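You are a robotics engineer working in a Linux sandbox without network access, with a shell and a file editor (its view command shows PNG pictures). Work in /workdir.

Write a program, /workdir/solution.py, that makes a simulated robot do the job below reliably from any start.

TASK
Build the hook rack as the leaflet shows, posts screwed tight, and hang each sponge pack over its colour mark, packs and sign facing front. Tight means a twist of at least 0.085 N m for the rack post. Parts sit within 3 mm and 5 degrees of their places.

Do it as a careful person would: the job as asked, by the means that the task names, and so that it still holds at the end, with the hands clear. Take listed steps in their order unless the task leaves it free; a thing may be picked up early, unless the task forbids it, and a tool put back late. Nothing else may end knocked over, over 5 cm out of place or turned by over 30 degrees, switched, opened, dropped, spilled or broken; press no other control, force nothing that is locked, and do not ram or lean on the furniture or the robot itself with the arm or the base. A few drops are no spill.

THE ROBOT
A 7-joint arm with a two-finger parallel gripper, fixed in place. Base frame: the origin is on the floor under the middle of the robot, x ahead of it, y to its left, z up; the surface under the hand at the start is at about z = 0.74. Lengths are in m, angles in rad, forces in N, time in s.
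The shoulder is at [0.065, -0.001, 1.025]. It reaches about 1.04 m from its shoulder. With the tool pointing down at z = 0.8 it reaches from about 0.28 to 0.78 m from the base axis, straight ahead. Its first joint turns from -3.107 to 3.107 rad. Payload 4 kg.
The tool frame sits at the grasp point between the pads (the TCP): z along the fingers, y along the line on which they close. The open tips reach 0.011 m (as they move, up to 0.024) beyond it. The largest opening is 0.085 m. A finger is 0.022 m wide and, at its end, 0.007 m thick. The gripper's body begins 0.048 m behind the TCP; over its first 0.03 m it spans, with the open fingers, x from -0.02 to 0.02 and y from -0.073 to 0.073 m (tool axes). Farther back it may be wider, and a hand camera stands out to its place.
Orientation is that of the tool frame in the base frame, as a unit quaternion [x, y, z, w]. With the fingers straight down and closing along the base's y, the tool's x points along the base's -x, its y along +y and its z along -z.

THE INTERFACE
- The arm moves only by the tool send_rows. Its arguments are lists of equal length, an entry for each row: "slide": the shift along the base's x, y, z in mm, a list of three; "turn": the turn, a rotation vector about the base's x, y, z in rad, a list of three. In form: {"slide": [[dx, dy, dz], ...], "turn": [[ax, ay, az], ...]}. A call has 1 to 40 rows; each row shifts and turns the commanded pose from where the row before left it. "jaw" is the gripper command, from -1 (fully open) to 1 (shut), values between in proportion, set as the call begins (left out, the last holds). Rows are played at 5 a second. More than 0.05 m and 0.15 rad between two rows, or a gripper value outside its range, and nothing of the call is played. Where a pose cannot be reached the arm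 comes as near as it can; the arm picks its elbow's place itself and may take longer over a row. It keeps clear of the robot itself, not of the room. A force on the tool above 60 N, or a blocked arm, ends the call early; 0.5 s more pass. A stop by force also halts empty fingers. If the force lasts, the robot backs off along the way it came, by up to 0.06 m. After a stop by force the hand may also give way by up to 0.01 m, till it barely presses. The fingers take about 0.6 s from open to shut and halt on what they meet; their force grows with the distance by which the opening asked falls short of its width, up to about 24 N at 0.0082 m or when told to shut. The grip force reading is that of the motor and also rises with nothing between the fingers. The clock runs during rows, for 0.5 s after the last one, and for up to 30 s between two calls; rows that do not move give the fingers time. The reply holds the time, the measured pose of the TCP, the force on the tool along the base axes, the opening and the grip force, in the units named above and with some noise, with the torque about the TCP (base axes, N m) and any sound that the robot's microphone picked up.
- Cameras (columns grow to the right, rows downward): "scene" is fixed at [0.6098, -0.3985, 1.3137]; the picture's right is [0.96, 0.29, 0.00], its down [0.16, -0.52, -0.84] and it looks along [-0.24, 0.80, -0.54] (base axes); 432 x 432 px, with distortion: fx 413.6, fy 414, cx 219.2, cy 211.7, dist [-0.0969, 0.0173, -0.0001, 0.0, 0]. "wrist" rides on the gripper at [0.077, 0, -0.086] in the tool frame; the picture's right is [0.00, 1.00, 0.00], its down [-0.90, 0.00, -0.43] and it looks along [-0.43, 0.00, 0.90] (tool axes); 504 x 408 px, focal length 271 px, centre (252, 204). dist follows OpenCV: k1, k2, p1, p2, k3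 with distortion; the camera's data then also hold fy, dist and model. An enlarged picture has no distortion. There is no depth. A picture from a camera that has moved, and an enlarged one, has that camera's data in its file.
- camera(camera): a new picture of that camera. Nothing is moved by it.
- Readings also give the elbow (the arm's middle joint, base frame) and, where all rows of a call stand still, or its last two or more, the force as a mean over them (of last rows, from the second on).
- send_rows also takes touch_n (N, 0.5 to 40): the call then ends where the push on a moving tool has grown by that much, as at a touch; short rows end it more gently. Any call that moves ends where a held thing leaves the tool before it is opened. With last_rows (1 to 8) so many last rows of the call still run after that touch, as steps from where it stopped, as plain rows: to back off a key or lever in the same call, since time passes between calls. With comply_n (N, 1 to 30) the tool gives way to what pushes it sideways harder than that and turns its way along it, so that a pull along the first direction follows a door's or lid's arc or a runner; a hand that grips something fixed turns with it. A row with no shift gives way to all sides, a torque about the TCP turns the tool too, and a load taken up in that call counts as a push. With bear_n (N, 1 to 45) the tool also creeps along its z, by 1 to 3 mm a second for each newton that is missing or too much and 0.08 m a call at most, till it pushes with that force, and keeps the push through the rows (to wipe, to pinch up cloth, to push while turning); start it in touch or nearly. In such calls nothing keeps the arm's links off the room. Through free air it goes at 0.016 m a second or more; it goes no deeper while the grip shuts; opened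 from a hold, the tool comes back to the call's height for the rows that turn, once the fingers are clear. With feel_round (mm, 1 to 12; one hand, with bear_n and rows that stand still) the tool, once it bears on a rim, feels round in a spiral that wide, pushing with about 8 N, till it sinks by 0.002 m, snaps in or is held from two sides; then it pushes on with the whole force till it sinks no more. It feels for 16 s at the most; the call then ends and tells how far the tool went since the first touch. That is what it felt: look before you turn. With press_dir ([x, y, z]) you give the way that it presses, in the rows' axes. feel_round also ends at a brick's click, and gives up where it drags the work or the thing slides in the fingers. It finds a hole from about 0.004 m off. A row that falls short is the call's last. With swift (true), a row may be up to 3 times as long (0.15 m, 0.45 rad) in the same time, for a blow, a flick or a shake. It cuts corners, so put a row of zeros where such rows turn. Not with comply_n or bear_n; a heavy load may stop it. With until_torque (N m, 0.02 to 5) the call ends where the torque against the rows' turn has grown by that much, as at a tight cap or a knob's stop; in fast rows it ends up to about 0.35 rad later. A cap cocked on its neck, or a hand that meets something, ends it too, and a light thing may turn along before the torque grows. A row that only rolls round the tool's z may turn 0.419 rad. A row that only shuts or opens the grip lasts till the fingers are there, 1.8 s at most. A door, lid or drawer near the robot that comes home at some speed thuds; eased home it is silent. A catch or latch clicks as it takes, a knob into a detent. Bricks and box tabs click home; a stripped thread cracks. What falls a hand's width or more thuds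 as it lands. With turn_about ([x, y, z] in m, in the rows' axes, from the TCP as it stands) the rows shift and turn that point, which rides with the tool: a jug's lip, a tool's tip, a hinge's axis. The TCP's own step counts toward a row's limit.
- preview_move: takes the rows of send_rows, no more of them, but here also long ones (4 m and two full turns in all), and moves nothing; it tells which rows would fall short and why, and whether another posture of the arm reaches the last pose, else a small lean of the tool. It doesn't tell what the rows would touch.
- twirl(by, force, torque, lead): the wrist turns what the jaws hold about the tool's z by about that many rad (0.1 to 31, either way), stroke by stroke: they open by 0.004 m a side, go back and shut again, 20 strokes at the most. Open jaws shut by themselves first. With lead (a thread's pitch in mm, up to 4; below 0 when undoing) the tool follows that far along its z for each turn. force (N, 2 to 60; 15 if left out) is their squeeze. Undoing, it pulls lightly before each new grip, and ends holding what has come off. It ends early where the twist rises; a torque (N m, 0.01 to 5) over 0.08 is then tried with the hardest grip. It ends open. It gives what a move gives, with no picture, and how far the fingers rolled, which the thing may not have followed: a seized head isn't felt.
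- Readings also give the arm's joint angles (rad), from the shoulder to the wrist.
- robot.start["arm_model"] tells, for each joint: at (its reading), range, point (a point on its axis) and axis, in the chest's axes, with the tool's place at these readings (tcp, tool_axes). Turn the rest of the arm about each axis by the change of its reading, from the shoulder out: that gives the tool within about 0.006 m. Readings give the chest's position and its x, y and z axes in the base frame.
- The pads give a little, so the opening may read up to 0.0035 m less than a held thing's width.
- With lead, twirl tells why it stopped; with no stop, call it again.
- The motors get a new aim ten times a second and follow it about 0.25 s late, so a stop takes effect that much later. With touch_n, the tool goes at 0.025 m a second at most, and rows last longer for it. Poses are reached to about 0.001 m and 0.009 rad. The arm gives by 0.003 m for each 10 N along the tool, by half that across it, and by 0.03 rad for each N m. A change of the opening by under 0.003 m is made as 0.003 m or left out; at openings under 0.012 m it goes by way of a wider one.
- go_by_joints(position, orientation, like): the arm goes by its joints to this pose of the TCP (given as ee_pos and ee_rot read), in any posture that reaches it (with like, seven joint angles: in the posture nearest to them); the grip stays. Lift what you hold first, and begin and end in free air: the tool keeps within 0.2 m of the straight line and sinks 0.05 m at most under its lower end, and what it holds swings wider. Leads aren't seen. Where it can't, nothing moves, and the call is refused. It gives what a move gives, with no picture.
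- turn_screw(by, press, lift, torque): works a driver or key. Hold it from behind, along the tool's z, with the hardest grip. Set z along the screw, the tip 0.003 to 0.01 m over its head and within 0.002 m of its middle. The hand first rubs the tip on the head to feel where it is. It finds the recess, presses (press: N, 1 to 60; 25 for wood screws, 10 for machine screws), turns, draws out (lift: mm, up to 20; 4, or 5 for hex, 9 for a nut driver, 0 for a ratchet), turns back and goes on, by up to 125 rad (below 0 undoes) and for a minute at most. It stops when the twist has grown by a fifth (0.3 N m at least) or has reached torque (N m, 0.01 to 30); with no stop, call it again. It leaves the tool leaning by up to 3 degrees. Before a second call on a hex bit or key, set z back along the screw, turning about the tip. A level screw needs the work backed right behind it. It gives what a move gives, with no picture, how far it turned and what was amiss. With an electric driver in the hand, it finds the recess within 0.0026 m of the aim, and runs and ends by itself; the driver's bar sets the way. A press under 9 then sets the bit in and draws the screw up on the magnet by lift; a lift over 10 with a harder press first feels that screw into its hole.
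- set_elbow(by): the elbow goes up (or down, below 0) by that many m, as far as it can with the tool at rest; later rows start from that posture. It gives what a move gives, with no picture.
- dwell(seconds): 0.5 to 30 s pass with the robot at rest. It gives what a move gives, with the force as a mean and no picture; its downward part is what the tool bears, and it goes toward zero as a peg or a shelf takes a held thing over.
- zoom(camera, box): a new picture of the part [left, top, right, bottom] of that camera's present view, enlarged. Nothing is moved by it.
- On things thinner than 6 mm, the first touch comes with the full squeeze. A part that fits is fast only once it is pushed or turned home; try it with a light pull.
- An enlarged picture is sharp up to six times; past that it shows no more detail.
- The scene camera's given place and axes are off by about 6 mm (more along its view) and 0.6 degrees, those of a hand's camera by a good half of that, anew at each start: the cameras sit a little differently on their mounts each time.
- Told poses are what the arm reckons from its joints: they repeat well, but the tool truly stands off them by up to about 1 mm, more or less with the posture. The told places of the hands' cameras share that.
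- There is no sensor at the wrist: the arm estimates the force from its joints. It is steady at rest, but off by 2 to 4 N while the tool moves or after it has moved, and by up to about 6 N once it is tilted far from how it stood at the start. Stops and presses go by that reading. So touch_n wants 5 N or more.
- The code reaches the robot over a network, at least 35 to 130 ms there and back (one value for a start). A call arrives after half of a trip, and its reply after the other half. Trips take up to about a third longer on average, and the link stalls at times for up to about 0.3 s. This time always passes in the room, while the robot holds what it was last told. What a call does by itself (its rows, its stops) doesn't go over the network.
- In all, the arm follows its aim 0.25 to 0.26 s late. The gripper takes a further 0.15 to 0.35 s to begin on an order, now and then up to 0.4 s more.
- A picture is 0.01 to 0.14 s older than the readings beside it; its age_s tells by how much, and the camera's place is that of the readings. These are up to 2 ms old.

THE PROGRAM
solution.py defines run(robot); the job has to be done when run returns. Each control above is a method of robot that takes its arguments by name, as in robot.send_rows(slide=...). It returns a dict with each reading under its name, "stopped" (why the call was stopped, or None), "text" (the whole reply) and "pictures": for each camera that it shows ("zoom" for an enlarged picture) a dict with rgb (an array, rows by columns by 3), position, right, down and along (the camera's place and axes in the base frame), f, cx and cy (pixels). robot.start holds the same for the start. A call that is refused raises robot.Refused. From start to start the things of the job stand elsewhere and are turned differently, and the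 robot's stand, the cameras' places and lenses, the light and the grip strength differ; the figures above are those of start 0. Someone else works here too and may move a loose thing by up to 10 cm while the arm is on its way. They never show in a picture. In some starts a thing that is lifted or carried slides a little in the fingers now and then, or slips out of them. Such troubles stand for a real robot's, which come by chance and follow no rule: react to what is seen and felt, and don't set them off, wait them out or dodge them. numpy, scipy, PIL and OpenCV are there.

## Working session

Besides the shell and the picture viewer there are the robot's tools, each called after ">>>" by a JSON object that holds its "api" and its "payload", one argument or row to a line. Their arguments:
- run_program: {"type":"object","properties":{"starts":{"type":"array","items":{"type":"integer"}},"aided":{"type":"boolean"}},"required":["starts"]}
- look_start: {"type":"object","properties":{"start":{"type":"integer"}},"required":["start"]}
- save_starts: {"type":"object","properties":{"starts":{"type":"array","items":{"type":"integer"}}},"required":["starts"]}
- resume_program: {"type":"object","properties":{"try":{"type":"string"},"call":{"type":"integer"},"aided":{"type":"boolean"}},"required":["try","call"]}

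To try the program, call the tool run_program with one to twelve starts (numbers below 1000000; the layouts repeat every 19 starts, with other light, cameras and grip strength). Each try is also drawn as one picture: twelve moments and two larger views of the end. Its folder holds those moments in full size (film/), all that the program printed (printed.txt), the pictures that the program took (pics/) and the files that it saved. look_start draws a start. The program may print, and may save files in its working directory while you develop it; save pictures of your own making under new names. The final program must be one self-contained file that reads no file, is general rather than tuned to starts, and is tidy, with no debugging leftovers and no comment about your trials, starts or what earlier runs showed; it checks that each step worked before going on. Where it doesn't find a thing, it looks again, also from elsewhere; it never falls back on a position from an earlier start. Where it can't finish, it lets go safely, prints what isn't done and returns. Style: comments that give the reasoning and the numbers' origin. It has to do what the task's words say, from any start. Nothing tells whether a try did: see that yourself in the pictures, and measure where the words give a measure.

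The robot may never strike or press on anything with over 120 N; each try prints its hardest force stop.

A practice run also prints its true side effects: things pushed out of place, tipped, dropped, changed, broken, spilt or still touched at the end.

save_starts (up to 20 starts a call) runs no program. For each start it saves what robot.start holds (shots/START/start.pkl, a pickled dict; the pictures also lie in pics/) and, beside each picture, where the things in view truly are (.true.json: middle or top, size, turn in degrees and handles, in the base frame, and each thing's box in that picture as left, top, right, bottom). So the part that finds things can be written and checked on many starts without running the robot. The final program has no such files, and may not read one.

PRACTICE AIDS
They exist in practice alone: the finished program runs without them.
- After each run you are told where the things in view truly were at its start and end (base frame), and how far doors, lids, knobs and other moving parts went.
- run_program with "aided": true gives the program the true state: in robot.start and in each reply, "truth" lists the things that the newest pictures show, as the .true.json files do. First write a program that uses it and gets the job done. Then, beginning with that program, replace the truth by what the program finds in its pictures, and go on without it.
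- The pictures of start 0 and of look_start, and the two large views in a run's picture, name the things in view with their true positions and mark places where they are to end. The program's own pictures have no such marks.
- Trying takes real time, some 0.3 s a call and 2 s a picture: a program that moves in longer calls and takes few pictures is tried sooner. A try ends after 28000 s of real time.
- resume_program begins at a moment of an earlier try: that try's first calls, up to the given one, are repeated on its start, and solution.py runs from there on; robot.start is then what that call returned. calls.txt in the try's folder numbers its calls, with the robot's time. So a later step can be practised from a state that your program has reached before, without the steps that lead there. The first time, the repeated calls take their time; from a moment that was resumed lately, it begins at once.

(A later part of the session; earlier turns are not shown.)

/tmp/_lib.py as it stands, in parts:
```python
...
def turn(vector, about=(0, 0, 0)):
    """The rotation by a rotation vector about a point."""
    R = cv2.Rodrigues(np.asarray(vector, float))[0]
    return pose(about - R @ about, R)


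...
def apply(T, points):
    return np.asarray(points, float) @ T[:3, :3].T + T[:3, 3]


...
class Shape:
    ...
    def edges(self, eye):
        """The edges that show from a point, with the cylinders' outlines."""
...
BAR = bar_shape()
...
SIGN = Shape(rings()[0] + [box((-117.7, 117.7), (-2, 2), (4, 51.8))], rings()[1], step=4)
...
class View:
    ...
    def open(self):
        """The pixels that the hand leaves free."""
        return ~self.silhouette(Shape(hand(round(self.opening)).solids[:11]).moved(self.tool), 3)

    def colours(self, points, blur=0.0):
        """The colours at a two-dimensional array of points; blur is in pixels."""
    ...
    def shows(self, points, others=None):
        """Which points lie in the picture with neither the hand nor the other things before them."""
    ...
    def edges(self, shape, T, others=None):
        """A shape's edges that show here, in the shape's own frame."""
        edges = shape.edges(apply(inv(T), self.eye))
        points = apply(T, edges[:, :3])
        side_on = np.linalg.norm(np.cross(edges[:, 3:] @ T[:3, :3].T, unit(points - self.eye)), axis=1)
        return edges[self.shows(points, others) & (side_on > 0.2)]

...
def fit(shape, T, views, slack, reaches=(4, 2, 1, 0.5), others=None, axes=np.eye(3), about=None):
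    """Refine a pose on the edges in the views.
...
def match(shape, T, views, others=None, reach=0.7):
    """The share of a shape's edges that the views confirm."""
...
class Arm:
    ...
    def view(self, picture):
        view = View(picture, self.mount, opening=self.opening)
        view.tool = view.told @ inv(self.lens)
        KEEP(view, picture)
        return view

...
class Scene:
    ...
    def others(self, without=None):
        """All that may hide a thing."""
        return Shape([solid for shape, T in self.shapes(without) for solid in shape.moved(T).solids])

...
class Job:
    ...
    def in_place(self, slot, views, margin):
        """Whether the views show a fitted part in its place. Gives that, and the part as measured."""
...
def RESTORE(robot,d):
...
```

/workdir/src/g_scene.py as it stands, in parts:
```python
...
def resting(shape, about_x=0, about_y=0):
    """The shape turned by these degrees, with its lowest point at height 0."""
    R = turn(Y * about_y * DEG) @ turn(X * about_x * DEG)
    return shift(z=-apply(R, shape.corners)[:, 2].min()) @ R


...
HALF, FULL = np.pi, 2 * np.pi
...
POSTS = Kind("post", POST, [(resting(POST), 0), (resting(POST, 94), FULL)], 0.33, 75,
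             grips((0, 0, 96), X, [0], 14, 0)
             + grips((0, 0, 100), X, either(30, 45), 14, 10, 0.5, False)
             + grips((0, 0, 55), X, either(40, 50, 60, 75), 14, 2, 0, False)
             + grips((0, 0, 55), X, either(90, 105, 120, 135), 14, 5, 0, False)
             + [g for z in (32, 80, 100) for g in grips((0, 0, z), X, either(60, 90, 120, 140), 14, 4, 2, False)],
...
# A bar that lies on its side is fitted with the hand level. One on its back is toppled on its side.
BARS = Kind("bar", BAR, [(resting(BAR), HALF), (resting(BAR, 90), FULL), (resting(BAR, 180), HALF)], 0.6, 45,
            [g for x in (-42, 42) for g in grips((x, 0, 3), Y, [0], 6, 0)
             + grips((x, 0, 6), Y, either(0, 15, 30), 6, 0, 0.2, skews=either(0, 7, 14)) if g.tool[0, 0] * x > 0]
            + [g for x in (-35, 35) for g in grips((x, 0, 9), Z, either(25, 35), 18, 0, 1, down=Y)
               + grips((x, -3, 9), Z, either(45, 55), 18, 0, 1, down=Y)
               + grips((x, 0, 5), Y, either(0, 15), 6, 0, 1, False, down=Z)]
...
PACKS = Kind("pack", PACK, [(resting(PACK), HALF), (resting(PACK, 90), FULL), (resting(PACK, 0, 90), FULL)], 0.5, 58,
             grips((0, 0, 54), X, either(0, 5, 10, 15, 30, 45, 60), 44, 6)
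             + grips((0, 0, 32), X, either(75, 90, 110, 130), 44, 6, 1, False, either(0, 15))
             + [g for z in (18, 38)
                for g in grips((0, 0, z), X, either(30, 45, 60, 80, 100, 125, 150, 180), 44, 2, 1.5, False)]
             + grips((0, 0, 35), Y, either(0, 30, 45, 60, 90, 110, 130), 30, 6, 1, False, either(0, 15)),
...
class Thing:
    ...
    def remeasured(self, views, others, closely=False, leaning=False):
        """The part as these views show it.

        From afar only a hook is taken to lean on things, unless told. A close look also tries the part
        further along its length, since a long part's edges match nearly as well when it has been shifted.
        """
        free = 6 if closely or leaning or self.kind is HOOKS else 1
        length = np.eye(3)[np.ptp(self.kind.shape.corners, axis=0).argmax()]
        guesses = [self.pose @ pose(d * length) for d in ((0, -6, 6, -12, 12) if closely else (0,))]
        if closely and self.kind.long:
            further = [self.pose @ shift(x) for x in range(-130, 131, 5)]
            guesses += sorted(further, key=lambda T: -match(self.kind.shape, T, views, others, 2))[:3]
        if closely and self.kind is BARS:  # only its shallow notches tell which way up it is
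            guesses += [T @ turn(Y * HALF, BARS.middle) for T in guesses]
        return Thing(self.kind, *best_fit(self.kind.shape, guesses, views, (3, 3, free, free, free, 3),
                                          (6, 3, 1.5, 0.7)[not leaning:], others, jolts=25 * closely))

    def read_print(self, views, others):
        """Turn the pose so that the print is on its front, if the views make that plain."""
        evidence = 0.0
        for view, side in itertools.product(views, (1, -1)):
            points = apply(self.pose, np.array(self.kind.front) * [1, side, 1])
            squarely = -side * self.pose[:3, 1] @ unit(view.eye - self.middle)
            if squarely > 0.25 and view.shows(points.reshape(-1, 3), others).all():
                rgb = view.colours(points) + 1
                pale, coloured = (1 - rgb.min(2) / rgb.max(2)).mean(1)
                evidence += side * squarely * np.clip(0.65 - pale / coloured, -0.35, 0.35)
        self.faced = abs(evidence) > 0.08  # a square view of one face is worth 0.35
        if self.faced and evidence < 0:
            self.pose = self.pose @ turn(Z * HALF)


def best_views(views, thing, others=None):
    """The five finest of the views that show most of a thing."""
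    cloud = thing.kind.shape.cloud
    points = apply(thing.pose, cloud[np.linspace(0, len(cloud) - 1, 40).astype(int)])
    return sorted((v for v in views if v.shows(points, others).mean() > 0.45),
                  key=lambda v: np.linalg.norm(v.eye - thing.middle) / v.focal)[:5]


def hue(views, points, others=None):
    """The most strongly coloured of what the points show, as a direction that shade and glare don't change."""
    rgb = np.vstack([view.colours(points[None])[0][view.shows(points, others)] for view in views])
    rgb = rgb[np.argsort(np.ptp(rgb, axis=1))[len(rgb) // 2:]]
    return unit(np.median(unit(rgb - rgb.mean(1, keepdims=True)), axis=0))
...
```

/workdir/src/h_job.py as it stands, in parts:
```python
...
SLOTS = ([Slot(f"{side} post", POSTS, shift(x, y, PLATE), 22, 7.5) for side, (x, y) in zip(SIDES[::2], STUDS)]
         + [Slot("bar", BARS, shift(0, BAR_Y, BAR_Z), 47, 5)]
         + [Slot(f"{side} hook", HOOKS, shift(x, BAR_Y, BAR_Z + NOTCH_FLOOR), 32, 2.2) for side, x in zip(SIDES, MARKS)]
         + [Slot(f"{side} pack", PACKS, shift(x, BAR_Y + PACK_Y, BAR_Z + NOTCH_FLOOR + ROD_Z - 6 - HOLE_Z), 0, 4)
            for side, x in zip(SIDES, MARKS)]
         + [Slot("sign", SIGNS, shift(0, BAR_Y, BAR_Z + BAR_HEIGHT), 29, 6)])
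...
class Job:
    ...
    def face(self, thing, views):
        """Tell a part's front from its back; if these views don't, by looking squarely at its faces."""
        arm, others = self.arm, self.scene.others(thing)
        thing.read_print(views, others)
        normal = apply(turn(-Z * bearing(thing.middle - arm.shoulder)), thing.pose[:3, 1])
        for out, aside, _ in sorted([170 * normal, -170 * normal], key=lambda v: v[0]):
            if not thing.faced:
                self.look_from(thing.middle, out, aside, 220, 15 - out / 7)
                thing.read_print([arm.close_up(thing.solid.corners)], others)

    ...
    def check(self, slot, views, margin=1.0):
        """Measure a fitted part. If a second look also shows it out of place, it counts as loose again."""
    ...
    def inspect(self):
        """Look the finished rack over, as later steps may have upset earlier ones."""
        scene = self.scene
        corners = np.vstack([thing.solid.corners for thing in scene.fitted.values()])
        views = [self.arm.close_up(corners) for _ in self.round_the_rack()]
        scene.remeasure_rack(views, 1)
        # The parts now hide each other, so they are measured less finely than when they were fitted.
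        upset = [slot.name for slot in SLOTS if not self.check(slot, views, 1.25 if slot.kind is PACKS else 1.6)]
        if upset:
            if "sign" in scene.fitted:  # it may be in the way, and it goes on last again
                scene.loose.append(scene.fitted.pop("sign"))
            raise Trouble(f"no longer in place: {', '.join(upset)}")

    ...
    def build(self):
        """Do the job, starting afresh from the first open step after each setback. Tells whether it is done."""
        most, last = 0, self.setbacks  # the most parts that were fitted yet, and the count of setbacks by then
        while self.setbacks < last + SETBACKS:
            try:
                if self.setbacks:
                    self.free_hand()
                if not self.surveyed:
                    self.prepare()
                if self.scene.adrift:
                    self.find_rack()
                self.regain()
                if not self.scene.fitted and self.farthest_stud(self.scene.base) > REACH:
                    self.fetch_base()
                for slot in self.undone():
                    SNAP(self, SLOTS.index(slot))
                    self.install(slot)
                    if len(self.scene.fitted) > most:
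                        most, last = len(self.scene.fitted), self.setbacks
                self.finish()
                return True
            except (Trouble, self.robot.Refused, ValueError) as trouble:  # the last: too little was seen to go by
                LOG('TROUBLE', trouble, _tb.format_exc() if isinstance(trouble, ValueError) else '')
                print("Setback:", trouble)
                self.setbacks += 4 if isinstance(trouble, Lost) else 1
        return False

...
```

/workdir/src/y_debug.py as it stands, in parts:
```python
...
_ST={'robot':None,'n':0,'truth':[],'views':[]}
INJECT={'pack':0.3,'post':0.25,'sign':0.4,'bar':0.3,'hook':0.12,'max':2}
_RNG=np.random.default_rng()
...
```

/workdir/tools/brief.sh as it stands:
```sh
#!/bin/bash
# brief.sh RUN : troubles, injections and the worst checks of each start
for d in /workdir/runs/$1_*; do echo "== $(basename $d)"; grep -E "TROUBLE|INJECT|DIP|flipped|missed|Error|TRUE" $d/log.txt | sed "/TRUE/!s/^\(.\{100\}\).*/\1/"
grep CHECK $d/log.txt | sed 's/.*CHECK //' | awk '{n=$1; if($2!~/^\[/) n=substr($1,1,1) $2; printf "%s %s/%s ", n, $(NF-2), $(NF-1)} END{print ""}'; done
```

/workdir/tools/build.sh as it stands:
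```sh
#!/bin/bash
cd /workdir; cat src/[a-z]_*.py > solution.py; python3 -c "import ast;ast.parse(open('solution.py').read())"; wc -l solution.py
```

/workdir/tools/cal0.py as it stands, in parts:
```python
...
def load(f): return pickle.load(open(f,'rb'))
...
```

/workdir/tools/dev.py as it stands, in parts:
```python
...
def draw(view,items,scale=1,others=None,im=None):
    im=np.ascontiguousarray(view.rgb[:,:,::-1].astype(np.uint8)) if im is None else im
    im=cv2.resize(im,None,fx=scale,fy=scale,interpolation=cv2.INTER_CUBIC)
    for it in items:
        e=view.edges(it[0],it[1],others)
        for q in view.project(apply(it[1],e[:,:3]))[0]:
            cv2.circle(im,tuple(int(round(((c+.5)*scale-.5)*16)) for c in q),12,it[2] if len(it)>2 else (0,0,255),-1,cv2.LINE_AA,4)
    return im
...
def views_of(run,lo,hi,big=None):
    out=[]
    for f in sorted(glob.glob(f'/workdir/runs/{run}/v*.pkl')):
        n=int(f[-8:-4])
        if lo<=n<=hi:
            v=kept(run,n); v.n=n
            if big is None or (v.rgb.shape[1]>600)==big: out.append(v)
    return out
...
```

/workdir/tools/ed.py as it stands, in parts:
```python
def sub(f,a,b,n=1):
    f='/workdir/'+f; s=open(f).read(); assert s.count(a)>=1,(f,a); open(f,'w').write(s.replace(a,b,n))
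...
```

```bash
cd /workdir && grep -h "no longer in place" runs/0[12][0-9]_*/log.txt runs/03*/log.txt 2>/dev/null | cut -c1-100; cat > /tmp/e2.py <<'EOF'
exec(open('/workdir/tools/ed.py').read())
sub('src/g_scene.py','''        if closely and self.kind is BARS:  # only its shallow notches tell which way up it is
            guesses += [T @ turn(Y * HALF, BARS.middle) for T in guesses]
''','')
sub('src/g_scene.py',''', (resting(BAR, 180), HALF)], 0.6, 45,''','''], 0.6, 45,''')
sub('src/g_scene.py','''            self.pose = self.pose @ turn(Z * HALF)

''','''            self.pose = self.pose @ turn(Z * HALF)

    def read_notches(self, views, others):
        """Turn a bar's pose the right way up, which its outline hardly tells.

        Across a notch's flank the brightness changes by a quarter or more, along a plain edge by a tenth at most.
        """
        down, up = sorted((self.pose, self.pose @ turn(Y * HALF, BARS.middle)), key=lambda T: T[2, 2])
        flanks = apply(up, [[(x + side + dx, 0, z) for dx in range(-5, 6)]
                            for x in MARKS for side in (-10, 10) for z in (16, 17)])
        grey = np.vstack([view.colours(flanks, 0.7).sum(2)[view.shows(flanks[:, 5], others)] + 1 for view in views])
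        plain = len(grey) > 6 and np.quantile(np.ptp(grey, axis=1) / grey.max(1), 0.75) < 0.14
        self.pose = down if plain else up

''')
sub('src/h_job.py','''            if not thing.faced:
                self.face(thing, close)
''','''            if thing.kind is BARS:
                thing.read_notches(close, others)
            if not thing.faced:
                self.face(thing, close)
''')
sub('src/h_job.py','''        upset = [slot.name for slot in SLOTS if not self.check(slot, views, 1.25 if slot.kind is PACKS else 1.6)]
''','''        # Posts and bar hardly show at all, but what they carry vouches for them.
        upset = [slot.name for slot in SLOTS if slot.kind not in (POSTS, BARS)
                 and not self.check(slot, views, 1.25 if slot.kind is PACKS else 1.6)]
''')
sub('src/y_debug.py',"INJECT={'pack':0.3,'post':0.25,'sign':0.4,'bar':0.3,'hook':0.12,'max':2}","INJECT={}  # {'pack':0.3,'post':0.25,'sign':0.4,'bar':0.3,'hook':0.12,'max':2}")
sub('src/h_job.py',"_tb.format_exc() if isinstance(trouble, ValueError) else '')","_tb.format_exc() if isinstance(trouble, ValueError) else [f.name for f in _tb.extract_tb(trouble.__traceback__)][1:])")
EOF
python3 /tmp/e2.py && bash tools/build.sh
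```

```text
[475] TROUBLE no longer in place: left pack
2428 solution.py
```

>>> {"api": "run_program", "payload": {
  "starts": [103,106,107,108,109,110],
  "aided": true
}}

```text
start 103: the program ran to its end; ended at 1118 s after 487 calls; force stops 0; side effects: none; picture: runs/037_start103/film.png
truly, at the start (base frame, m): hook rack base middle [0.468, 0.451, 0.751], turned -48.0 degrees; notched bar middle [0.433, 0.191, 0.749], turned 131.0 degrees; saddle hook middle [0.54, 0.224, 0.771], turned -45.0 degrees; saddle hook middle [0.572, 0.192, 0.771], turned -45.0 degrees; saddle hook middle [0.604, 0.16, 0.771], turned -45.0 degrees; pink sponge pack middle [0.32, 0.584, 0.785], turned -69.0 degrees; orange sponge pack middle [0.341, 0.65, 0.785], turned -59.0 degrees; purple sponge pack middle [0.219, 0.492, 0.785], turned -47.0 degrees; hook rack sign middle [0.346, 0.371, 0.766], turned -44.0 degrees; rack post middle [0.649, 0.32, 0.75], turned -76.0 degrees; rack post middle [0.701, 0.28, 0.75], turned -11.0 degrees; wrapped soap middle [0.661, 0.032, 0.765], turned -45.0 degrees; hook holder middle [0.588, 0.207, 0.76], turned -45.0 degrees; lip balm middle [0.714, 0.085, 0.773], turned -45.0 degrees; face cream jar middle [0.765, 0.136, 0.762], turned -45.0 degrees; roll-on perfume middle [0.813, 0.184, 0.78], turned -45.0 degrees
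truly, at the end (base frame, m): hook rack base middle [0.468, 0.451, 0.751], turned -48.0 degrees; notched bar middle [0.494, 0.473, 0.881], turned -48.0 degrees; saddle hook middle [0.518, 0.402, 0.877], turned -48.0 degrees; saddle hook middle [0.472, 0.454, 0.877], turned -48.0 degrees; saddle hook middle [0.426, 0.506, 0.877], turned -48.0 degrees; pink sponge pack middle [0.422, 0.503, 0.838], turned -48.0 degrees; orange sponge pack middle [0.469, 0.451, 0.838], turned -48.0 degrees; purple sponge pack middle [0.515, 0.399, 0.838], turned -48.0 degrees; hook rack sign middle [0.494, 0.474, 0.916], turned -48.0 degrees; rack post middle [0.577, 0.381, 0.831], turned -29.0 degrees; rack post middle [0.411, 0.567, 0.831], turned 158.0 degrees; hook holder middle [0.588, 0.208, 0.76], turned -45.0 degrees; hook rack leaflet middle [0.692, 0.583, 0.873], turned -39.0 degrees
truly, parts that move: brown carton right wall turns from 90 (shut) to 0 (open) degrees: 2 at the start, 2 to 2 on the way, 2 at the end; brown carton back bottom flap turns from 90 (shut) to 0 (open) degrees: 0 at the start, 0 to 0 on the way, 0 at the end; brown carton right bottom flap turns from 90 (shut) to 0 (open) degrees: -0 at the start, -0 to -0 on the way, -0 at the end; brown carton right top flap turns from 90 (shut) to 0 (open) degrees: -0 at the start, -0 to -0 on the way, -0 at the end
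DONE

start 106: the program ran to its end; ended at 1420 s after 613 calls; force stops 0; side effects: none; picture: runs/037_start106/film.png
truly, at the start (base frame, m): hook rack base middle [0.483, 0.44, 0.751], turned -43.0 degrees; notched bar middle [0.337, 0.328, 0.749], turned -41.0 degrees; saddle hook middle [0.496, 0.176, 0.771], turned -27.0 degrees; saddle hook middle [0.536, 0.156, 0.771], turned -27.0 degrees; saddle hook middle [0.576, 0.136, 0.771], turned -27.0 degrees; pink sponge pack middle [0.293, 0.547, 0.785], turned -10.0 degrees; orange sponge pack middle [0.321, 0.653, 0.785], turned -22.0 degrees; purple sponge pack middle [0.216, 0.5, 0.785], turned -21.0 degrees; hook rack sign middle [0.382, 0.376, 0.766], turned 129.0 degrees; rack post middle [0.671, 0.342, 0.75], turned 30.0 degrees; rack post middle [0.75, 0.278, 0.75], turned -126.0 degrees; hook holder middle [0.546, 0.175, 0.76], turned -27.0 degrees
truly, at the end (base frame, m): hook rack base middle [0.483, 0.44, 0.751], turned -43.0 degrees; notched bar middle [0.506, 0.465, 0.881], turned 137.0 degrees; saddle hook middle [0.538, 0.395, 0.877], turned -43.0 degrees; saddle hook middle [0.487, 0.443, 0.877], turned -43.0 degrees; saddle hook middle [0.435, 0.491, 0.877], turned -43.0 degrees; pink sponge pack middle [0.432, 0.488, 0.838], turned -43.0 degrees; orange sponge pack middle [0.483, 0.44, 0.838], turned -44.0 degrees; purple sponge pack middle [0.535, 0.392, 0.838], turned -43.0 degrees; hook rack sign middle [0.506, 0.465, 0.916], turned -43.0 degrees; rack post middle [0.416, 0.551, 0.831], turned -79.0 degrees; rack post middle [0.598, 0.38, 0.831], turned -94.0 degrees; hook holder middle [0.546, 0.176, 0.76], turned -27.0 degrees
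truly, parts that move: brown carton back wall turns from 90 (shut) to 0 (open) degrees: 178 at the start, 178 to 178 on the way, 178 at the end; brown carton right wall turns from 90 (shut) to 0 (open) degrees: 2 at the start, 2 to 2 on the way, 2 at the end; brown carton right bottom flap turns from 90 (shut) to 0 (open) degrees: -0 at the start, -0 to -0 on the way, -0 at the end; brown carton back bottom flap turns from 90 (shut) to 0 (open) degrees: 0 at the start, 0 to 0 on the way, 0 at the end; brown carton back top flap turns from 90 (shut) to 0 (open) degrees: 0 at the start, 0 to 0 on the way, 0 at the end; brown carton right top flap turns from 90 (shut) to 0 (open) degrees: -0 at the start, -0 to -0 on the way, -0 at the end
Setback: the arm stopped: stopped in row 10: the held thing left the tool; the commanded pose is now the measured one
DONE

start 107: the program ran to its end; ended at 1084 s after 488 calls; force stops 0; side effects: none; picture: runs/037_start107/film.png
truly, at the start (base frame, m): hook rack base middle [0.512, 0.354, 0.751], turned -51.0 degrees; notched bar middle [0.375, 0.237, 0.749], turned -37.0 degrees; saddle hook middle [0.515, 0.07, 0.771], turned -20.0 degrees; saddle hook middle [0.557, 0.055, 0.771], turned -20.0 degrees; saddle hook middle [0.6, 0.04, 0.771], turned -20.0 degrees; pink sponge pack middle [0.309, 0.504, 0.785], turned -62.0 degrees; orange sponge pack middle [0.501, 0.586, 0.785], turned -31.0 degrees; purple sponge pack middle [0.225, 0.367, 0.785], turned -22.0 degrees; hook rack sign middle [0.435, 0.272, 0.766], turned -47.0 degrees; rack post middle [0.72, 0.234, 0.75], turned 49.0 degrees; rack post middle [0.788, 0.175, 0.818], turned 97.0 degrees; hook holder middle [0.565, 0.075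, 0.76], turned -20.0 degrees; address label middle [0.285, 0.653, 0.815], turned -45.0 degrees; hook rack leaflet middle [0.753, 0.551, 0.873], turned -50.0 degrees
truly, at the end (base frame, m): hook rack base middle [0.512, 0.354, 0.751], turned -51.0 degrees; notched bar middle [0.538, 0.376, 0.881], turned -51.0 degrees; saddle hook middle [0.471, 0.413, 0.877], turned -51.0 degrees; saddle hook middle [0.516, 0.358, 0.877], turned -51.0 degrees; saddle hook middle [0.56, 0.304, 0.877], turned -51.0 degrees; pink sponge pack middle [0.467, 0.41, 0.838], turned -51.0 degrees; orange sponge pack middle [0.512, 0.355, 0.838], turned -51.0 degrees; purple sponge pack middle [0.556, 0.301, 0.838], turned -51.0 degrees; hook rack sign middle [0.538, 0.376, 0.916], turned -51.0 degrees; rack post middle [0.618, 0.28, 0.831], turned -108.0 degrees; rack post middle [0.46, 0.473, 0.831], turned 103.0 degrees; hook holder middle [0.565, 0.076, 0.76], turned -19.0 degrees; address label middle [0.285, 0.653, 0.815], turned -45.0 degrees; hook rack leaflet middle [0.753, 0.551, 0.873], turned -50.0 degrees
truly, parts that move: brown carton back top flap turns from 90 (shut) to 0 (open) degrees: 0 at the start, 0 to 0 on the way, 0 at the end; brown carton right top flap turns from 90 (shut) to 0 (open) degrees: -0 at the start, -0 to -0 on the way, -0 at the end; brown carton back bottom flap turns from 90 (shut) to 0 (open) degrees: 0 at the start, 0 to 0 on the way, 0 at the end; brown carton right bottom flap turns from 90 (shut) to 0 (open) degrees: -0 at the start, -0 to -0 on the way, -0 at the end; brown carton back wall turns from 90 (shut) to 0 (open) degrees: 178 at the start, 178 to 178 on the way, 178 at the end; brown carton right wall turns from 90 (shut) to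 0 (open) degrees: 2 at the start, 2 to 2 on the way, 2 at the end
DONE

start 108: the program ran to its end; ended at 1027 s after 465 calls; force stops 0; side effects: none; picture: runs/037_start108/film.png
truly, at the start (base frame, m): hook rack base middle [0.518, 0.343, 0.751], turned -52.0 degrees; notched bar middle [0.414, 0.141, 0.749], turned -45.0 degrees; saddle hook middle [0.55, 0.099, 0.771], turned -48.0 degrees; saddle hook middle [0.58, 0.065, 0.771], turned -48.0 degrees; saddle hook middle [0.611, 0.032, 0.771], turned -48.0 degrees; pink sponge pack middle [0.326, 0.475, 0.785], turned 87.0 degrees; orange sponge pack middle [0.454, 0.582, 0.785], turned -67.0 degrees; purple sponge pack middle [0.244, 0.335, 0.785], turned -33.0 degrees; hook rack sign middle [0.371, 0.327, 0.766], turned 136.0 degrees; rack post middle [0.687, 0.216, 0.75], turned 33.0 degrees; rack post middle [0.805, 0.191, 0.818], turned 115.0 degrees; address label middle [0.285, 0.653, 0.815], turned -45.0 degrees; mascara box middle [0.177, 0.601, 0.751], turned -45.0 degrees
truly, at the end (base frame, m): hook rack base middle [0.519, 0.343, 0.751], turned -52.0 degrees; notched bar middle [0.546, 0.363, 0.881], turned -52.0 degrees; saddle hook middle [0.524, 0.345, 0.877], turned -52.0 degrees; saddle hook middle [0.48, 0.401, 0.877], turned -52.0 degrees; saddle hook middle [0.566, 0.29, 0.877], turned -52.0 degrees; pink sponge pack middle [0.477, 0.399, 0.838], turned -54.0 degrees; orange sponge pack middle [0.521, 0.343, 0.838], turned -53.0 degrees; purple sponge pack middle [0.563, 0.287, 0.838], turned -53.0 degrees; hook rack sign middle [0.546, 0.363, 0.916], turned -52.0 degrees; rack post middle [0.623, 0.265, 0.831], turned -75.0 degrees; rack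 post middle [0.47, 0.463, 0.831], turned -178.0 degrees; hook holder middle [0.596, 0.08, 0.76], turned -49.0 degrees; hook rack leaflet middle [0.719, 0.574, 0.873], turned -52.0 degrees; address label middle [0.285, 0.653, 0.815], turned -45.0 degrees
truly, parts that move: brown carton back top flap turns from 90 (shut) to 0 (open) degrees: 0 at the start, 0 to 0 on the way, 0 at the end; brown carton back bottom flap turns from 90 (shut) to 0 (open) degrees: 0 at the start, 0 to 0 on the way, 0 at the end; brown carton right top flap turns from 90 (shut) to 0 (open) degrees: -0 at the start, -0 to -0 on the way, -0 at the end; brown carton right bottom flap turns from 90 (shut) to 0 (open) degrees: -0 at the start, -0 to -0 on the way, -0 at the end; brown carton right wall turns from 90 (shut) to 0 (open) degrees: 2 at the start, 2 to 2 on the way, 2 at the end
DONE

start 109: the program ran to its end; ended at 1269 s after 629 calls; force stops 0; side effects: none; picture: runs/037_start109/film.png
truly, at the start (base frame, m): hook rack base middle [0.626, 0.375, 0.751], turned -44.0 degrees; notched bar middle [0.534, 0.127, 0.749], turned -43.0 degrees; saddle hook middle [0.662, 0.13, 0.771], turned -55.0 degrees; saddle hook middle [0.688, 0.093, 0.771], turned -55.0 degrees; saddle hook middle [0.714, 0.057, 0.771], turned -55.0 degrees; pink sponge pack middle [0.411, 0.284, 0.785], turned -47.0 degrees; orange sponge pack middle [0.45, 0.471, 0.785], turned 70.0 degrees; purple sponge pack middle [0.29, 0.433, 0.785], turned -35.0 degrees; hook rack sign middle [0.464, 0.319, 0.766], turned 139.0 degrees; rack post middle [0.811, 0.274, 0.818], turned 167.0 degrees; rack post middle [0.774, 0.189, 0.818], turned 119.0 degrees; wrapped soap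 middle [0.767, -0.074, 0.765], turned -45.0 degrees; lip balm middle [0.82, -0.021, 0.773], turned -45.0 degrees; hook holder middle [0.706, 0.106, 0.76], turned -55.0 degrees
truly, at the end (base frame, m): hook rack base middle [0.582, 0.335, 0.751], turned -55.0 degrees; notched bar middle [0.61, 0.355, 0.881], turned 125.0 degrees; saddle hook middle [0.625, 0.281, 0.877], turned -55.0 degrees; saddle hook middle [0.546, 0.396, 0.877], turned -55.0 degrees; saddle hook middle [0.586, 0.338, 0.877], turned -55.0 degrees; pink sponge pack middle [0.542, 0.393, 0.838], turned -56.0 degrees; orange sponge pack middle [0.582, 0.336, 0.838], turned -56.0 degrees; purple sponge pack middle [0.621, 0.278, 0.838], turned -57.0 degrees; hook rack sign middle [0.61, 0.355, 0.916], turned -56.0 degrees; rack post middle [0.54, 0.458, 0.831], turned 151.0 degrees; rack post middle [0.681, 0.252, 0.831], turned -164.0 degrees; hook holder middle [0.705, 0.106, 0.76], turned -55.0 degrees; address label middle [0.356, 0.653, 0.815], turned -45.0 degrees; face powder box middle [0.18, 0.52, 0.752], turned -45.0 degrees
truly, parts that move: brown carton back bottom flap turns from 90 (shut) to 0 (open) degrees: 0 at the start, 0 to 0 on the way, 0 at the end; brown carton right wall turns from 90 (shut) to 0 (open) degrees: 2 at the start, 2 to 2 on the way, 2 at the end; brown carton right bottom flap turns from 90 (shut) to 0 (open) degrees: -0 at the start, -0 to -0 on the way, -0 at the end; brown carton right top flap turns from 90 (shut) to 0 (open) degrees: -0 at the start, -0 to -0 on the way, -0 at the end; brown carton back wall turns from 90 (shut) to 0 (open) degrees: 178 at the start, 178 to 178 on the way, 178 at the end
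Setback: the base is still too far away
Setback: the bar isn't in its place
DONE

start 110: the program ran to its end; ended at 2843 s after 999 calls; force stops 0; side effects: none; picture: runs/037_start110/film.png
truly, at the start (base frame, m): hook rack base middle [0.513, 0.345, 0.751], turned -39.0 degrees; notched bar middle [0.371, 0.213, 0.749], turned -37.0 degrees; saddle hook middle [0.538, 0.082, 0.771], turned -58.0 degrees; saddle hook middle [0.562, 0.043, 0.771], turned -58.0 degrees; saddle hook middle [0.585, 0.005, 0.771], turned -58.0 degrees; pink sponge pack middle [0.33, 0.461, 0.785], turned -64.0 degrees; orange sponge pack middle [0.372, 0.556, 0.785], turned 102.0 degrees; purple sponge pack middle [0.25, 0.363, 0.785], turned -53.0 degrees; hook rack sign middle [0.418, 0.283, 0.766], turned -43.0 degrees; rack post middle [0.733, 0.289, 0.818], turned 113.0 degrees; rack post middle [0.708, 0.126, 0.818], turned 158.0 degrees; hook holder middle [0.58, 0.055, 0.76], turned -58.0 degrees
truly, at the end (base frame, m): hook rack base middle [0.513, 0.345, 0.751], turned -39.0 degrees; notched bar middle [0.371, 0.213, 0.749], turned -37.0 degrees; saddle hook middle [0.538, 0.082, 0.771], turned -58.0 degrees; saddle hook middle [0.562, 0.043, 0.771], turned -58.0 degrees; saddle hook middle [0.585, 0.005, 0.771], turned -58.0 degrees; pink sponge pack middle [0.33, 0.461, 0.785], turned -64.0 degrees; orange sponge pack middle [0.372, 0.556, 0.785], turned 102.0 degrees; hook rack sign middle [0.418, 0.283, 0.766], turned -43.0 degrees; rack post middle [0.633, 0.294, 0.831], turned 62.0 degrees; rack post middle [0.437, 0.45, 0.831], turned -158.0 degrees; hook holder middle [0.58, 0.055, 0.76], turned -58.0 degrees; hook rack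 leaflet middle [0.657, 0.609, 0.873], turned -49.0 degrees; address label middle [0.285, 0.653, 0.815], turned -45.0 degrees
truly, parts that move: brown carton back bottom flap turns from 90 (shut) to 0 (open) degrees: 0 at the start, 0 to 0 on the way, 0 at the end; brown carton right bottom flap turns from 90 (shut) to 0 (open) degrees: -0 at the start, -0 to -0 on the way, -0 at the end; brown carton right wall turns from 90 (shut) to 0 (open) degrees: 2 at the start, 2 to 2 on the way, 2 at the end; brown carton back top flap turns from 90 (shut) to 0 (open) degrees: 0 at the start, 0 to 0 on the way, 0 at the end; brown carton right top flap turns from 90 (shut) to 0 (open) degrees: -0 at the start, -0 to -0 on the way, -0 at the end; brown carton back wall turns from 90 (shut) to 0 (open) degrees: 178 at the start, 178 to 178 on the way, 178 at the end
Setback: no bar is to be found
Setback: no bar is to be found
('NOT DONE', 'bar')
```

```bash
cd /workdir; bash tools/brief.sh 037 | cut -c1-330; grep -E "stock|close bar|TROUBLE" runs/037_start110/log.txt | head -12 | cut -c1-330
```

```text
== 037_start103
[485] DIP 3.59
[487] TRUE bar[1,34,141]y0t0 hook[70,4,137]y0t4 hook[0,5,137]y0t4 hook[-69,6,137]y0t4 pack[-69,1,98]y0t1 pack[1,1,98]y0t1 pack[70,0,98]y0t1 sign[0,35,176]y0t0 post[125,34,91]y19t0 post[-124,35,91]y-154t0
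lpost 1.1/0.58 rpost 0.7/0.59 bar 0.3/0.67 lhook 0.8/0.75 mhook 0.6/0.73 rhook 0.6/0.72 lpack 0.5/0.6 mpack 0.7/0.64 rpack 0.7/0.62 sign 1.8/0.79 lhook 1.0/0.53 mhook 1.3/0.58 rhook 1.3/0.53 lpack 0.3/0.63 mpack 0.4/0.63 rpack 0.5/0.63 sign 2.0/0.72 
== 037_start106
[474] TROUBLE the arm stopped: stopped in row 10: the held thing left the tool; the commanded pose i
[611] DIP 2.86
[613] TRUE bar[0,34,141]y-180t0 hook[71,5,137]y0t4 hook[1,5,137]y0t4 hook[-70,5,137]y0t4 pack[-70,0,98]y0t1 pack[0,0,98]y-1t1 pack[71,0,98]y0t1 sign[0,34,176]y0t0 post[-125,35,91]y-36t0 post[125,35,91]y-51t0
lpost 0.6/0.61 rpost 0.8/0.59 bar 0.4/0.7 lhook 0.9/0.69 mhook 0.6/0.71 rhook 0.9/0.72 lpack 0.4/0.63 mpack 1.0/0.68 rpack 1.6/0.62 sign 1.5/0.8 lhook 0.9/0.58 mhook 1.1/0.6 rhook 1.3/0.53 lpack 0.9/0.65 mpack 0.5/0.65 rpack 0.8/0.65 sign 14.5/0.62 sign 1.0/0.84 
== 037_start107
[486] DIP 3.63
[488] TRUE bar[-1,34,141]y0t0 hook[-72,5,137]y0t4 hook[-1,6,137]y0t4 hook[69,6,137]y0t4 pack[-72,0,98]y0t1 pack[-1,1,98]y0t1 pack[69,1,98]y0t1 sign[-1,34,176]y0t0 post[124,36,91]y-57t0 post[-125,34,91]y154t0
lpost 1.0/0.64 rpost 1.1/0.64 bar 0.4/0.69 lhook 1.0/0.73 mhook 1.0/0.75 rhook 0.8/0.76 lpack 1.1/0.68 mpack 1.2/0.7 rpack 0.8/0.7 sign 2.0/0.81 lhook 1.5/0.57 mhook 1.3/0.58 rhook 1.7/0.56 lpack 1.1/0.66 mpack 0.7/0.67 rpack 0.7/0.66 sign 16.3/0.69 sign 0.8/0.84 
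== 037_start108
[463] DIP 3.94
[465] TRUE bar[1,34,141]y0t0 hook[2,5,137]y0t4 hook[-70,5,137]y0t4 hook[71,4,137]y0t4 pack[-70,1,98]y-2t1 pack[1,2,98]y-1t0 pack[71,0,98]y-1t0 sign[1,34,176]y0t0 post[125,34,91]y-23t0 post[-125,35,91]y-126t0
lpost 1.2/0.58 rpost 1.2/0.62 bar 0.6/0.61 lhook 1.1/0.72 mhook 1.0/0.71 rhook 0.9/0.71 lpack 1.5/0.56 mpack 1.8/0.65 rpack 1.5/0.59 sign 1.8/0.79 lhook 1.5/0.57 mhook 1.8/0.53 rhook 2.2/0.53 lpack 0.9/0.6 mpack 1.2/0.64 rpack 1.2/0.63 sign 14.5/0.63 sign 1.1/0.77 
== 037_start109
[19] flipped [-2.138, -0.222, -2.269, 1.674, -0.295, 0.953, 0.311]
[113] TROUBLE the base is still too far away ['fetch_base']
[339] TROUBLE the bar isn't in its place ['install']
[627] DIP 3.48
[629] TRUE bar[0,34,141]y-180t0 hook[69,4,137]y0t4 hook[-71,5,137]y0t4 hook[0,5,137]y0t4 pack[-70,1,98]y-1t1 pack[-1,1,98]y-1t1 pack[69,-1,98]y-2t1 sign[0,34,176]y-1t0 post[-125,36,91]y-154t0 post[125,33,91]y-109t0
lpost 1.3/0.65 rpost 1.4/0.61 bar 9.9/0.69 bar 9.9/0.68 bar 0.5/0.64 lhook 0.6/0.71 mhook 0.7/0.72 rhook 1.0/0.72 lpack 0.5/0.69 mpack 1.3/0.68 rpack 0.7/0.65 sign 2.2/0.8 lhook 1.1/0.58 mhook 1.2/0.58 rhook 1.4/0.54 lpack 0.5/0.64 mpack 1.0/0.65 rpack 0.9/0.65 sign 16.5/0.59 sign 1.0/0.81 
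== 037_start110
[465] TROUBLE no bar is to be found ['install', 'locate']
[995] TROUBLE no bar is to be found ['install', 'locate']
[999] TRUE bar[-27,-192,9]y2t0 hook[185,-189,31]y-19t3 hook[228,-204,31]y-19t3 hook[270,-219,31]y-19t3 pack[-215,-25,45]y-25t0 pack[-242,75,45]y141t0 pack[-216,-152,45]y-14t0 sign[-35,-108,26]y-4t0 post[125,36,91]y101t0 post[-125,34,91]y-119t0
lpost 0.5/0.51 rpost 1.0/0.51 
[55] stock sign419,283,766:0.63 bar857,175,776:0.59 pack251,363,784:0.62 pack374,556,785:0.61 pack332,461,785:0.52 post709,124,819:0.64 post735,288,819:0.58 holder581,54,760:0.49 hook563,43,770:0.57 hook540,81,770:0.55 hook586,4,772:0.52
[148] close bar [860.6 170.1 766.3] yaw -134.2 z[-0.69  0.7   0.17] 0.33 [-2.31  1.71 -7.88]
[148] stock sign419,283,766:0.63 pack251,363,784:0.62 pack374,556,785:0.61 pack332,461,785:0.52 holder581,54,760:0.49 hook563,43,770:0.57 hook540,81,770:0.55 hook586,4,772:0.52 bar758,82,765:0.55
[157] close bar [721.7  57.1 764.2] yaw 44.8 z[ 0.69 -0.69 -0.21] 0.43 [-30.51 -31.03  -3.18]
[157] stock sign419,283,766:0.63 pack251,363,784:0.62 pack374,556,785:0.61 pack332,461,785:0.52 holder581,54,760:0.49 hook563,43,770:0.57 hook540,81,770:0.55 hook586,4,771:0.51
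[194] stock sign418,283,766:0.57 pack252,363,785:0.60 pack374,555,786:0.64 pack332,461,785:0.55 holder581,54,760:0.55 hook563,42,771:0.49 hook539,81,771:0.46 hook586,4,771:0.52
[203] stock sign418,283,766:0.57 pack252,363,785:0.60 pack374,555,786:0.64 pack332,461,785:0.55 holder581,54,760:0.55 hook563,42,771:0.49 hook539,81,771:0.46 hook586,4,771:0.52
[212] stock sign418,283,766:0.57 pack252,363,785:0.60 pack374,555,786:0.64 pack332,461,785:0.55 holder581,54,760:0.55 hook563,42,771:0.49 hook539,81,771:0.46 hook586,4,771:0.52 bar562,584,738:0.73
[221] close bar [569.4 591.1 745. ] yaw -48.8 z[-0.74 -0.65 -0.15] 0.6 [1.15 1.58 5.36]
[221] stock sign418,283,766:0.57 pack252,363,785:0.60 pack373,556,784:0.59 pack332,461,785:0.55 holder581,54,760:0.55 hook563,42,771:0.49 hook539,81,771:0.46 hook586,4,771:0.52
[259] stock sign419,283,766:0.62 pack251,363,785:0.58 pack374,555,785:0.62 pack332,461,785:0.52 holder581,54,760:0.57 hook563,42,771:0.55 hook539,81,770:0.53 hook586,4,771:0.55
[268] stock sign419,283,766:0.62 pack251,363,785:0.58 pack374,555,785:0.62 pack332,461,785:0.52 holder581,54,760:0.57 hook563,42,771:0.55 hook539,81,770:0.53 hook586,4,771:0.55 bar972,282,744:0.47
```

```bash
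cd /workdir && grep -h "CHECK sign" runs/037*/log.txt runs/035*/log.txt runs/031*/log.txt | awk '$(NF-2)>3' | cut -c1-100; grep -B14 -A3 "TROUBLE the bar isn" runs/037_start109/log.txt | cut -c1-170; sed -n '82,240p' src/e_find.py
```

```text
[602] CHECK sign [ -0.41   0.61 -14.49] [ 0.24 -1.22  0.65] 14.5 0.62 1394.4
[477] CHECK sign [ -0.26   0.2  -16.29] [ 0.95 -0.28  0.61] 16.3 0.69 1060.0
[454] CHECK sign [ -1.12   0.4  -14.43] [ 0.91 -1.64  0.39] 14.5 0.63 1001.1
[618] CHECK sign [ -0.66   7.03 -14.94] [-0.3  -0.83  3.59] 16.5 0.59 1244.0
[465] CHECK sign [ 2.45 -1.97 -5.06] [-3.32  5.58  1.25] 6.0 0.59 993.7
[652] CHECK sign [ -2.35   3.17 -10.35] [-1.75 -3.75  1.  ] 11.1 0.62 1399.5
[302] hover 15 [534.2 126.8 740.2] yaw 136.6 z[0. 0. 1.] 0.61
[304] hover 0 [534.4 126.6 740.1] yaw 136.6 z[0. 0. 1.] 0.69
[306] closed 5.8999999999999995 29.2 [ 0.1 -1.3 -0.1]
[308] hold [ 0.27 -0.62  8.24] [0.24 6.58 0.3 ] 0.65
[311] hold [ 0.31 -0.45  7.15] [0.15 5.7  0.36] 0.67
[313] hold [ 0.51 -0.43  7.5 ] [0.3  4.83 0.29] 0.64
[314] rack [ 0.32  0.2  -0.26] 0.06 0.91 -0.0
[316] hold [ 0.54 -0.55  6.07] [0.43 5.8  0.26] 0.65
[316] short 2.26 2.72 [-3.6 -3.8  2.8] 5.8999999999999995
[318] hold [ 0.68 -0.46  6.46] [0.53 6.84 0.34] 0.65
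[318] pushed 0.75 [-5.2 -5.1  8.8] 5.8999999999999995
[330] rack [-0.2  -0.37  0.5 ] -0.14 0.61 0.0
[330] CHECK bar [-0.12  0.18  9.94] [-0.11 -3.98  0.05] 9.9 0.69 763.9
[339] CHECK bar [-0.07  0.19  9.87] [ 0.04 -3.99  0.1 ] 9.9 0.68 777.0
[339] TROUBLE the bar isn't in its place ['install']
[340] SNAP 2 2 time 783.7
[346] close bar [611.2 354.6 881.7] yaw -55.4 z[-0.04  0.06  1.  ] 0.65 [ 0.32 -0.01 -0.34]
[346] plan bar True 0.88 (6, 22, array([ 0.,  0., -1.]), array([684.22,   0.07,   1.42,   1.5 ]), array([680.44,  -0.  ,   1.39,   1.53]))
class Field:
    """What several views show above a patch of the table, as grids of level slices."""

    def __init__(self, views, middle, half, table_colour, step=2.5):
        """middle is a pose on the table and half the patch's extent along its x and y."""
        self.middle, self.step = middle, step
        self.views = [view.narrowed(504) for view in views]  # a plain picture is finer than the grid
        ticks = [np.arange(-h, h, step) for h in half]
        self.grid = apply(middle, np.stack([*np.meshgrid(*ticks, indexing="ij"),
                                            np.zeros([len(t) for t in ticks])], -1)).astype(np.float32)
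        self.bare = [self.bare_table(view, table_colour) for view in self.views]
        self.features = [self.describe(*each) for each in zip(views, self.views, self.bare)]

    @staticmethod
    def bare_table(view, colour):
        """Shade and glare change the table's brightness, but hardly its hue."""
        ratio = (cv2.GaussianBlur(view.rgb, (0, 0), 0.7) + 1.0) / colour
        light = ratio.mean(2)
        alike = (np.abs(np.log(ratio / light[..., None])) < 0.13).all(2)
        # The camera sets its exposure anew for each picture.
        usual = light[alike & view.open & (light > 0.6) & (light < 1.6)]
        light /= np.median(usual) if len(usual) else 1
        return alike & (light > 0.72) & (light < 1.45)

    def describe(self, fine, view, bare):
        """For each pixel: its edge (six numbers), whether it is bare table, whether it is of use.

        The edge is held as tt' - nn', where t runs along it and n across. With a direction d,
        d'(tt' - nn')d is then 1 for an edge along d, -1 for one across it, 0 on average for clutter.
        """
        rgb = cv2.GaussianBlur(np.float32(fine.rgb), (0, 0), 0.6)
        gx, gy = (cv2.Sobel(rgb, cv2.CV_32F, *order, scale=0.25) for order in ((1, 0), (0, 1)))
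        cos, sin = (gx * gx - gy * gy).sum(2), (2 * gx * gy).sum(2)
        limit = np.hypot(cos, sin) + (1.5 * EDGE_CONTRAST) ** 2
        cos, sin = (cv2.resize(part / limit, bare.shape[::-1], interpolation=cv2.INTER_AREA) for part in (cos, sin))
        weight, angle = np.hypot(cos, sin), np.arctan2(sin, cos)[..., None] / 2
        rays = view.rays()
        n = unit(np.cross(rays, np.cos(angle) * view.camera[:3, 1] - np.sin(angle) * view.camera[:3, 0]))
        features = np.dstack([weight[..., None] * (pairs(np.cross(rays, n)) - pairs(n)), bare, np.ones_like(bare)])
        pixel = (view.eye[2] - TABLE) / view.focal
        return cv2.GaussianBlur(np.float32(features * view.open[..., None]), (0, 0), 0.6 * self.step / pixel)

    def explain(self, shape, T, flat=False):
        """Take a known thing out of the search. Of a flat one, which may carry others, only the edges."""
        for view, features, bare in zip(self.views, self.features, self.bare):
            covered = view.silhouette(shape.moved(T), 2)
            bare |= covered
            features[covered, 6] = 0.5 * features[covered, 7]
            if flat:
                covered = np.zeros(covered.shape, np.uint8)
                for pixel in view.project(apply(T, Shape(shape.solids, shape.drawn, 2).creases[:, :3]))[0]:
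                    cv2.circle(covered, np.int32(np.clip(pixel.round(), -9, 999)), 3, 1, -1)
            features[covered > 0, :6] = 0

    def ignore_wider(self, width):
        """Take all that is wider than this out of the search, so that a small part stands out."""
        for view, features, bare in zip(self.views, self.features, self.bare):
            pixels = int(width * view.focal / (view.eye[2] - TABLE)) | 1
            disc = cv2.getStructuringElement(cv2.MORPH_ELLIPSE, (pixels, pixels))
            wide = cv2.morphologyEx(np.uint8(~bare), cv2.MORPH_OPEN, disc)
            wide = cv2.dilate(wide, np.ones((pixels // 3 | 1,) * 2)) > 0
            features[wide, :6], features[wide, 6] = 0, 0.5 * features[wide, 7]

    def gather(self, images, height):
        """The sum of one image of each view, as they lie on the level at that height."""
        grid = self.grid + np.float32(height * Z)
        return sum(cv2.remap(image, view.project(grid)[0].astype(np.float32), None, cv2.INTER_LINEAR)
                   for view, image in zip(self.views, images))

    def responses(self):
        """A function that tells, in percent, how well the views bear out a wanted feature all over a level."""

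        @lru_cache(32)
        def level(height):
            total = self.gather(self.features, height)
            return np.int8(100 * total[..., :7] / (total[..., 7:] + 0.7))

        @lru_cache(500)
        def response(height, *quarters):
            return np.int8((np.float32(level(height)) @ np.float32(np.array(quarters) / 4)).clip(-127, 127))

        return lambda height, wanted: response(3 * round(height / 3), *np.round(4 * wanted))

    def search(self, shape, rest, count, period=2 * np.pi):
        """The likeliest poses of a shape that lies in a rest pose, anywhere, turned by up to period.

        Its edges should show, its body should hide the table, and the table should show round it.
        """
        rest = shift(*-apply(rest, shape.corners).mean(0)[:2]) @ rest
        pick = np.random.default_rng(0).choice
        eyes = apply(inv(rest), [130 * heading(a) + 400 * Z for a in np.arange(4) * np.pi / 2 + 0.6])
        edges = pick(np.vstack([shape.edges(eye) for eye in eyes]), 120)
        body = apply(rest, pick(shape.cloud, 300))
        around = (body + 22 * unit(np.random.default_rng(0).normal(size=body.shape) * [1, 1, 0])) * [1, 1, 0]
        around = around[np.linalg.norm((around[:, None] - body)[..., :2], axis=2).min(1) > 12]
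        points = np.vstack([apply(rest, edges[:, :3]), body[:20], pick(around, 20)])
        radius = np.linalg.norm(points[:, :2], axis=1).max()
        rim = int(radius / self.step) + 2
        rows, columns = self.grid.shape[:2]
        best, best_yaw = np.full((rows, columns), -np.inf, np.float32), np.zeros((rows, columns))
        response = self.responses()
        for yaw in np.linspace(0, period, 1 + int(period * radius / (1.7 * self.step)), endpoint=False):
            R = turn(Z * yaw)[:3, :3]
            wanted = np.zeros((len(points), 7))
            wanted[:120, :6] = pairs(edges[:, 3:] @ (self.middle[:3, :3] @ R @ rest[:3, :3]).T) * [1, 1, 1, 2, 2, 2]
            wanted[120:, 6] = np.repeat([-1, 1], 20)
            total = np.zeros((rows + 2 * rim, columns + 2 * rim), np.int16)
            for (i, j, _), p, w in zip(rim - np.round(points @ R.T / self.step).astype(int), points, wanted):
                total[i:i + rows, j:j + columns] += response(p[2], w)
            total = total[rim:-rim, rim:-rim]
            best_yaw[total > best] = yaw
            best = np.maximum(best, total)
        peaks = np.argwhere((best == cv2.dilate(best, np.ones((5, 5)))) & self.past_edge)
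        peaks = sorted(map(tuple, peaks), key=lambda cell: -best[cell])[:count]
        return [pose(self.grid[cell], self.middle[:3, :3]) @ turn(Z * best_yaw[cell]) @ rest for cell in peaks]

    def seen_through(self, height):
        """Of the views that show each cell of a level, the share that see bare table through it."""
        masks = [np.float32(np.dstack([bare & view.open, view.open])) for view, bare in zip(self.views, self.bare)]
        through, seen = np.moveaxis(self.gather(masks, height), 2, 0)
        return through / np.maximum(seen, 1e-3)

    @cached_property
    def top(self):
        """The cells amid what looks like table, and a little way from its edge."""
        top = cv2.morphologyEx(np.uint8(self.seen_through(0) > 0.6), cv2.MORPH_OPEN, np.ones((5, 5)))
        if top.any():
            cv2.fillConvexPoly(top, cv2.convexHull(cv2.findNonZero(top)), 1)
        return cv2.erode(top, np.ones((5, 5))) > 0

    @property
    def past_edge(self):
        """The cells behind the table's near edge. Before it lies the floor."""
        return np.maximum.accumulate(self.top) | ~self.top.any(0)

    def clutter(self):
        """Points on whatever else stands on the table: where hardly a view sees through to its top."""
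        points, solid = [], np.uint8(self.past_edge)
        for height in np.arange(0, CLUTTER_HEIGHT, 8):
            solid = cv2.morphologyEx(solid & (self.seen_through(height) <= 0.2), cv2.MORPH_OPEN, np.ones((5, 5)))
            points.append(self.grid[::3, ::3][solid[::3, ::3] > 0] + (height + 8) * Z)
        return np.vstack(points)


CLUTTER_HEIGHT = 95  # the boxes and bottles round the work are all lower


def pairs(v):
    return v[..., [0, 1, 2, 0, 0, 1]] * v[..., [0, 1, 2, 1, 2, 2]]


def table_colour(views, base):
    """The colour that most of the ground round the base has."""
    ring = apply(base, [[(175, 90, 0) * heading(a) for a in np.linspace(0, 2 * np.pi, 90)]])
    return np.median(np.vstack([view.colours(ring, 1)[0][view.shows(ring[0])] for view in views]), axis=0)
```

```bash
cd /workdir && grep -A16 "level" runs/037_start107/log.txt | cut -c1-130 | head -14; cat > /tmp/r6.py <<'EOF'
exec(open('/workdir/tools/raw.py').read())
ims=[]
for run,n in (('037_start107',477),('037_start108',454)):
    job=RESTORE(None,load(f'/workdir/runs/{run}/snap99.pkl')); job.arm.reply={'time_s':0}
    V=views_of(run,n-7,n)[-3:]; t=job.scene.fitted['sign']; o=job.scene.others(t)
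    print([round(match(SIGN,t.pose,[v],o),2) for v in V],[len(v.edges(SIGN,t.pose,o)) for v in V])
    g,now=job.in_place(SLOTS[-1],V,2)
    P,s=fit(SIGN,t.pose,V,(3,3,6,6,6,3),(3,1.5,.7),o); print(s,(P-t.pose)[:3,3])
    ims.append(np.hstack([draw(v,[(SIGN,t.pose,(0,255,255))],1,o) for v in V]))
cv2.imwrite('/workdir/view/a.png',np.vstack(ims))
EOF
python3 /tmp/r6.py
```

```text
[467] level [ 0.9 -2.3 -0.5] [-0.3  0.5  2.1] 5.8999999999999995 5.8999999999999995
[477] rack [-0.13 -0.29 -0.3 ] 0.04 0.68 -0.0
[477] CHECK left hook [-0.98 -0.92 -0.78] [ 0.46 -0.51 -0.01] 1.5 0.57 1060.0
[477] CHECK middle hook [-0.54 -1.   -0.71] [ 0.74 -0.1   0.09] 1.3 0.58 1060.0
[477] CHECK right hook [-0.61 -1.06 -1.2 ] [ 0.73  0.51 -0.17] 1.7 0.56 1060.0
[477] CHECK left pack [-1.09 -0.21 -0.15] [ 0.97  0.18 -0.77] 1.1 0.66 1060.0
[477] CHECK middle pack [-0.65 -0.18  0.03] [ 0.97 -0.09 -0.45] 0.7 0.67 1060.0
[477] CHECK right pack [-0.73 -0.09  0.07] [ 0.85 -0.08 -0.5 ] 0.7 0.66 1060.0
[477] CHECK sign [ -0.26   0.2  -16.29] [ 0.95 -0.28  0.61] 16.3 0.69 1060.0
[486] CHECK sign [-0.06 -0.69  0.37] [ 0.35  0.   -0.1 ] 0.8 0.84 1077.5
[486] DIP 3.63
[486] SNAP 99 0 time 1077.5
[488] TRUE bar[-1,34,141]y0t0 hook[-72,5,137]y0t4 hook[-1,6,137]y0t4 hook[69,6,137]y0t4 pack[-72,0,98]y0t1 pack[-1,1,98]y0t1 pack[
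[0.0, np.float64(0.21), np.float64(0.32)] [0, 9, 11]
CHECK sign [ -0.26   0.2  -16.29] [ 0.95 -0.28  0.61] 16.3 0.69 0
0.45799806696551265 [-0.23  0.03  0.19]
[0.0, 0.0, np.float64(0.16)] [0, 4, 7]
CHECK sign [ -1.12   0.4  -14.43] [ 0.91 -1.64  0.39] 14.5 0.63 0
0.3989493731872317 [-0.26  0.14 -0.1 ]
```

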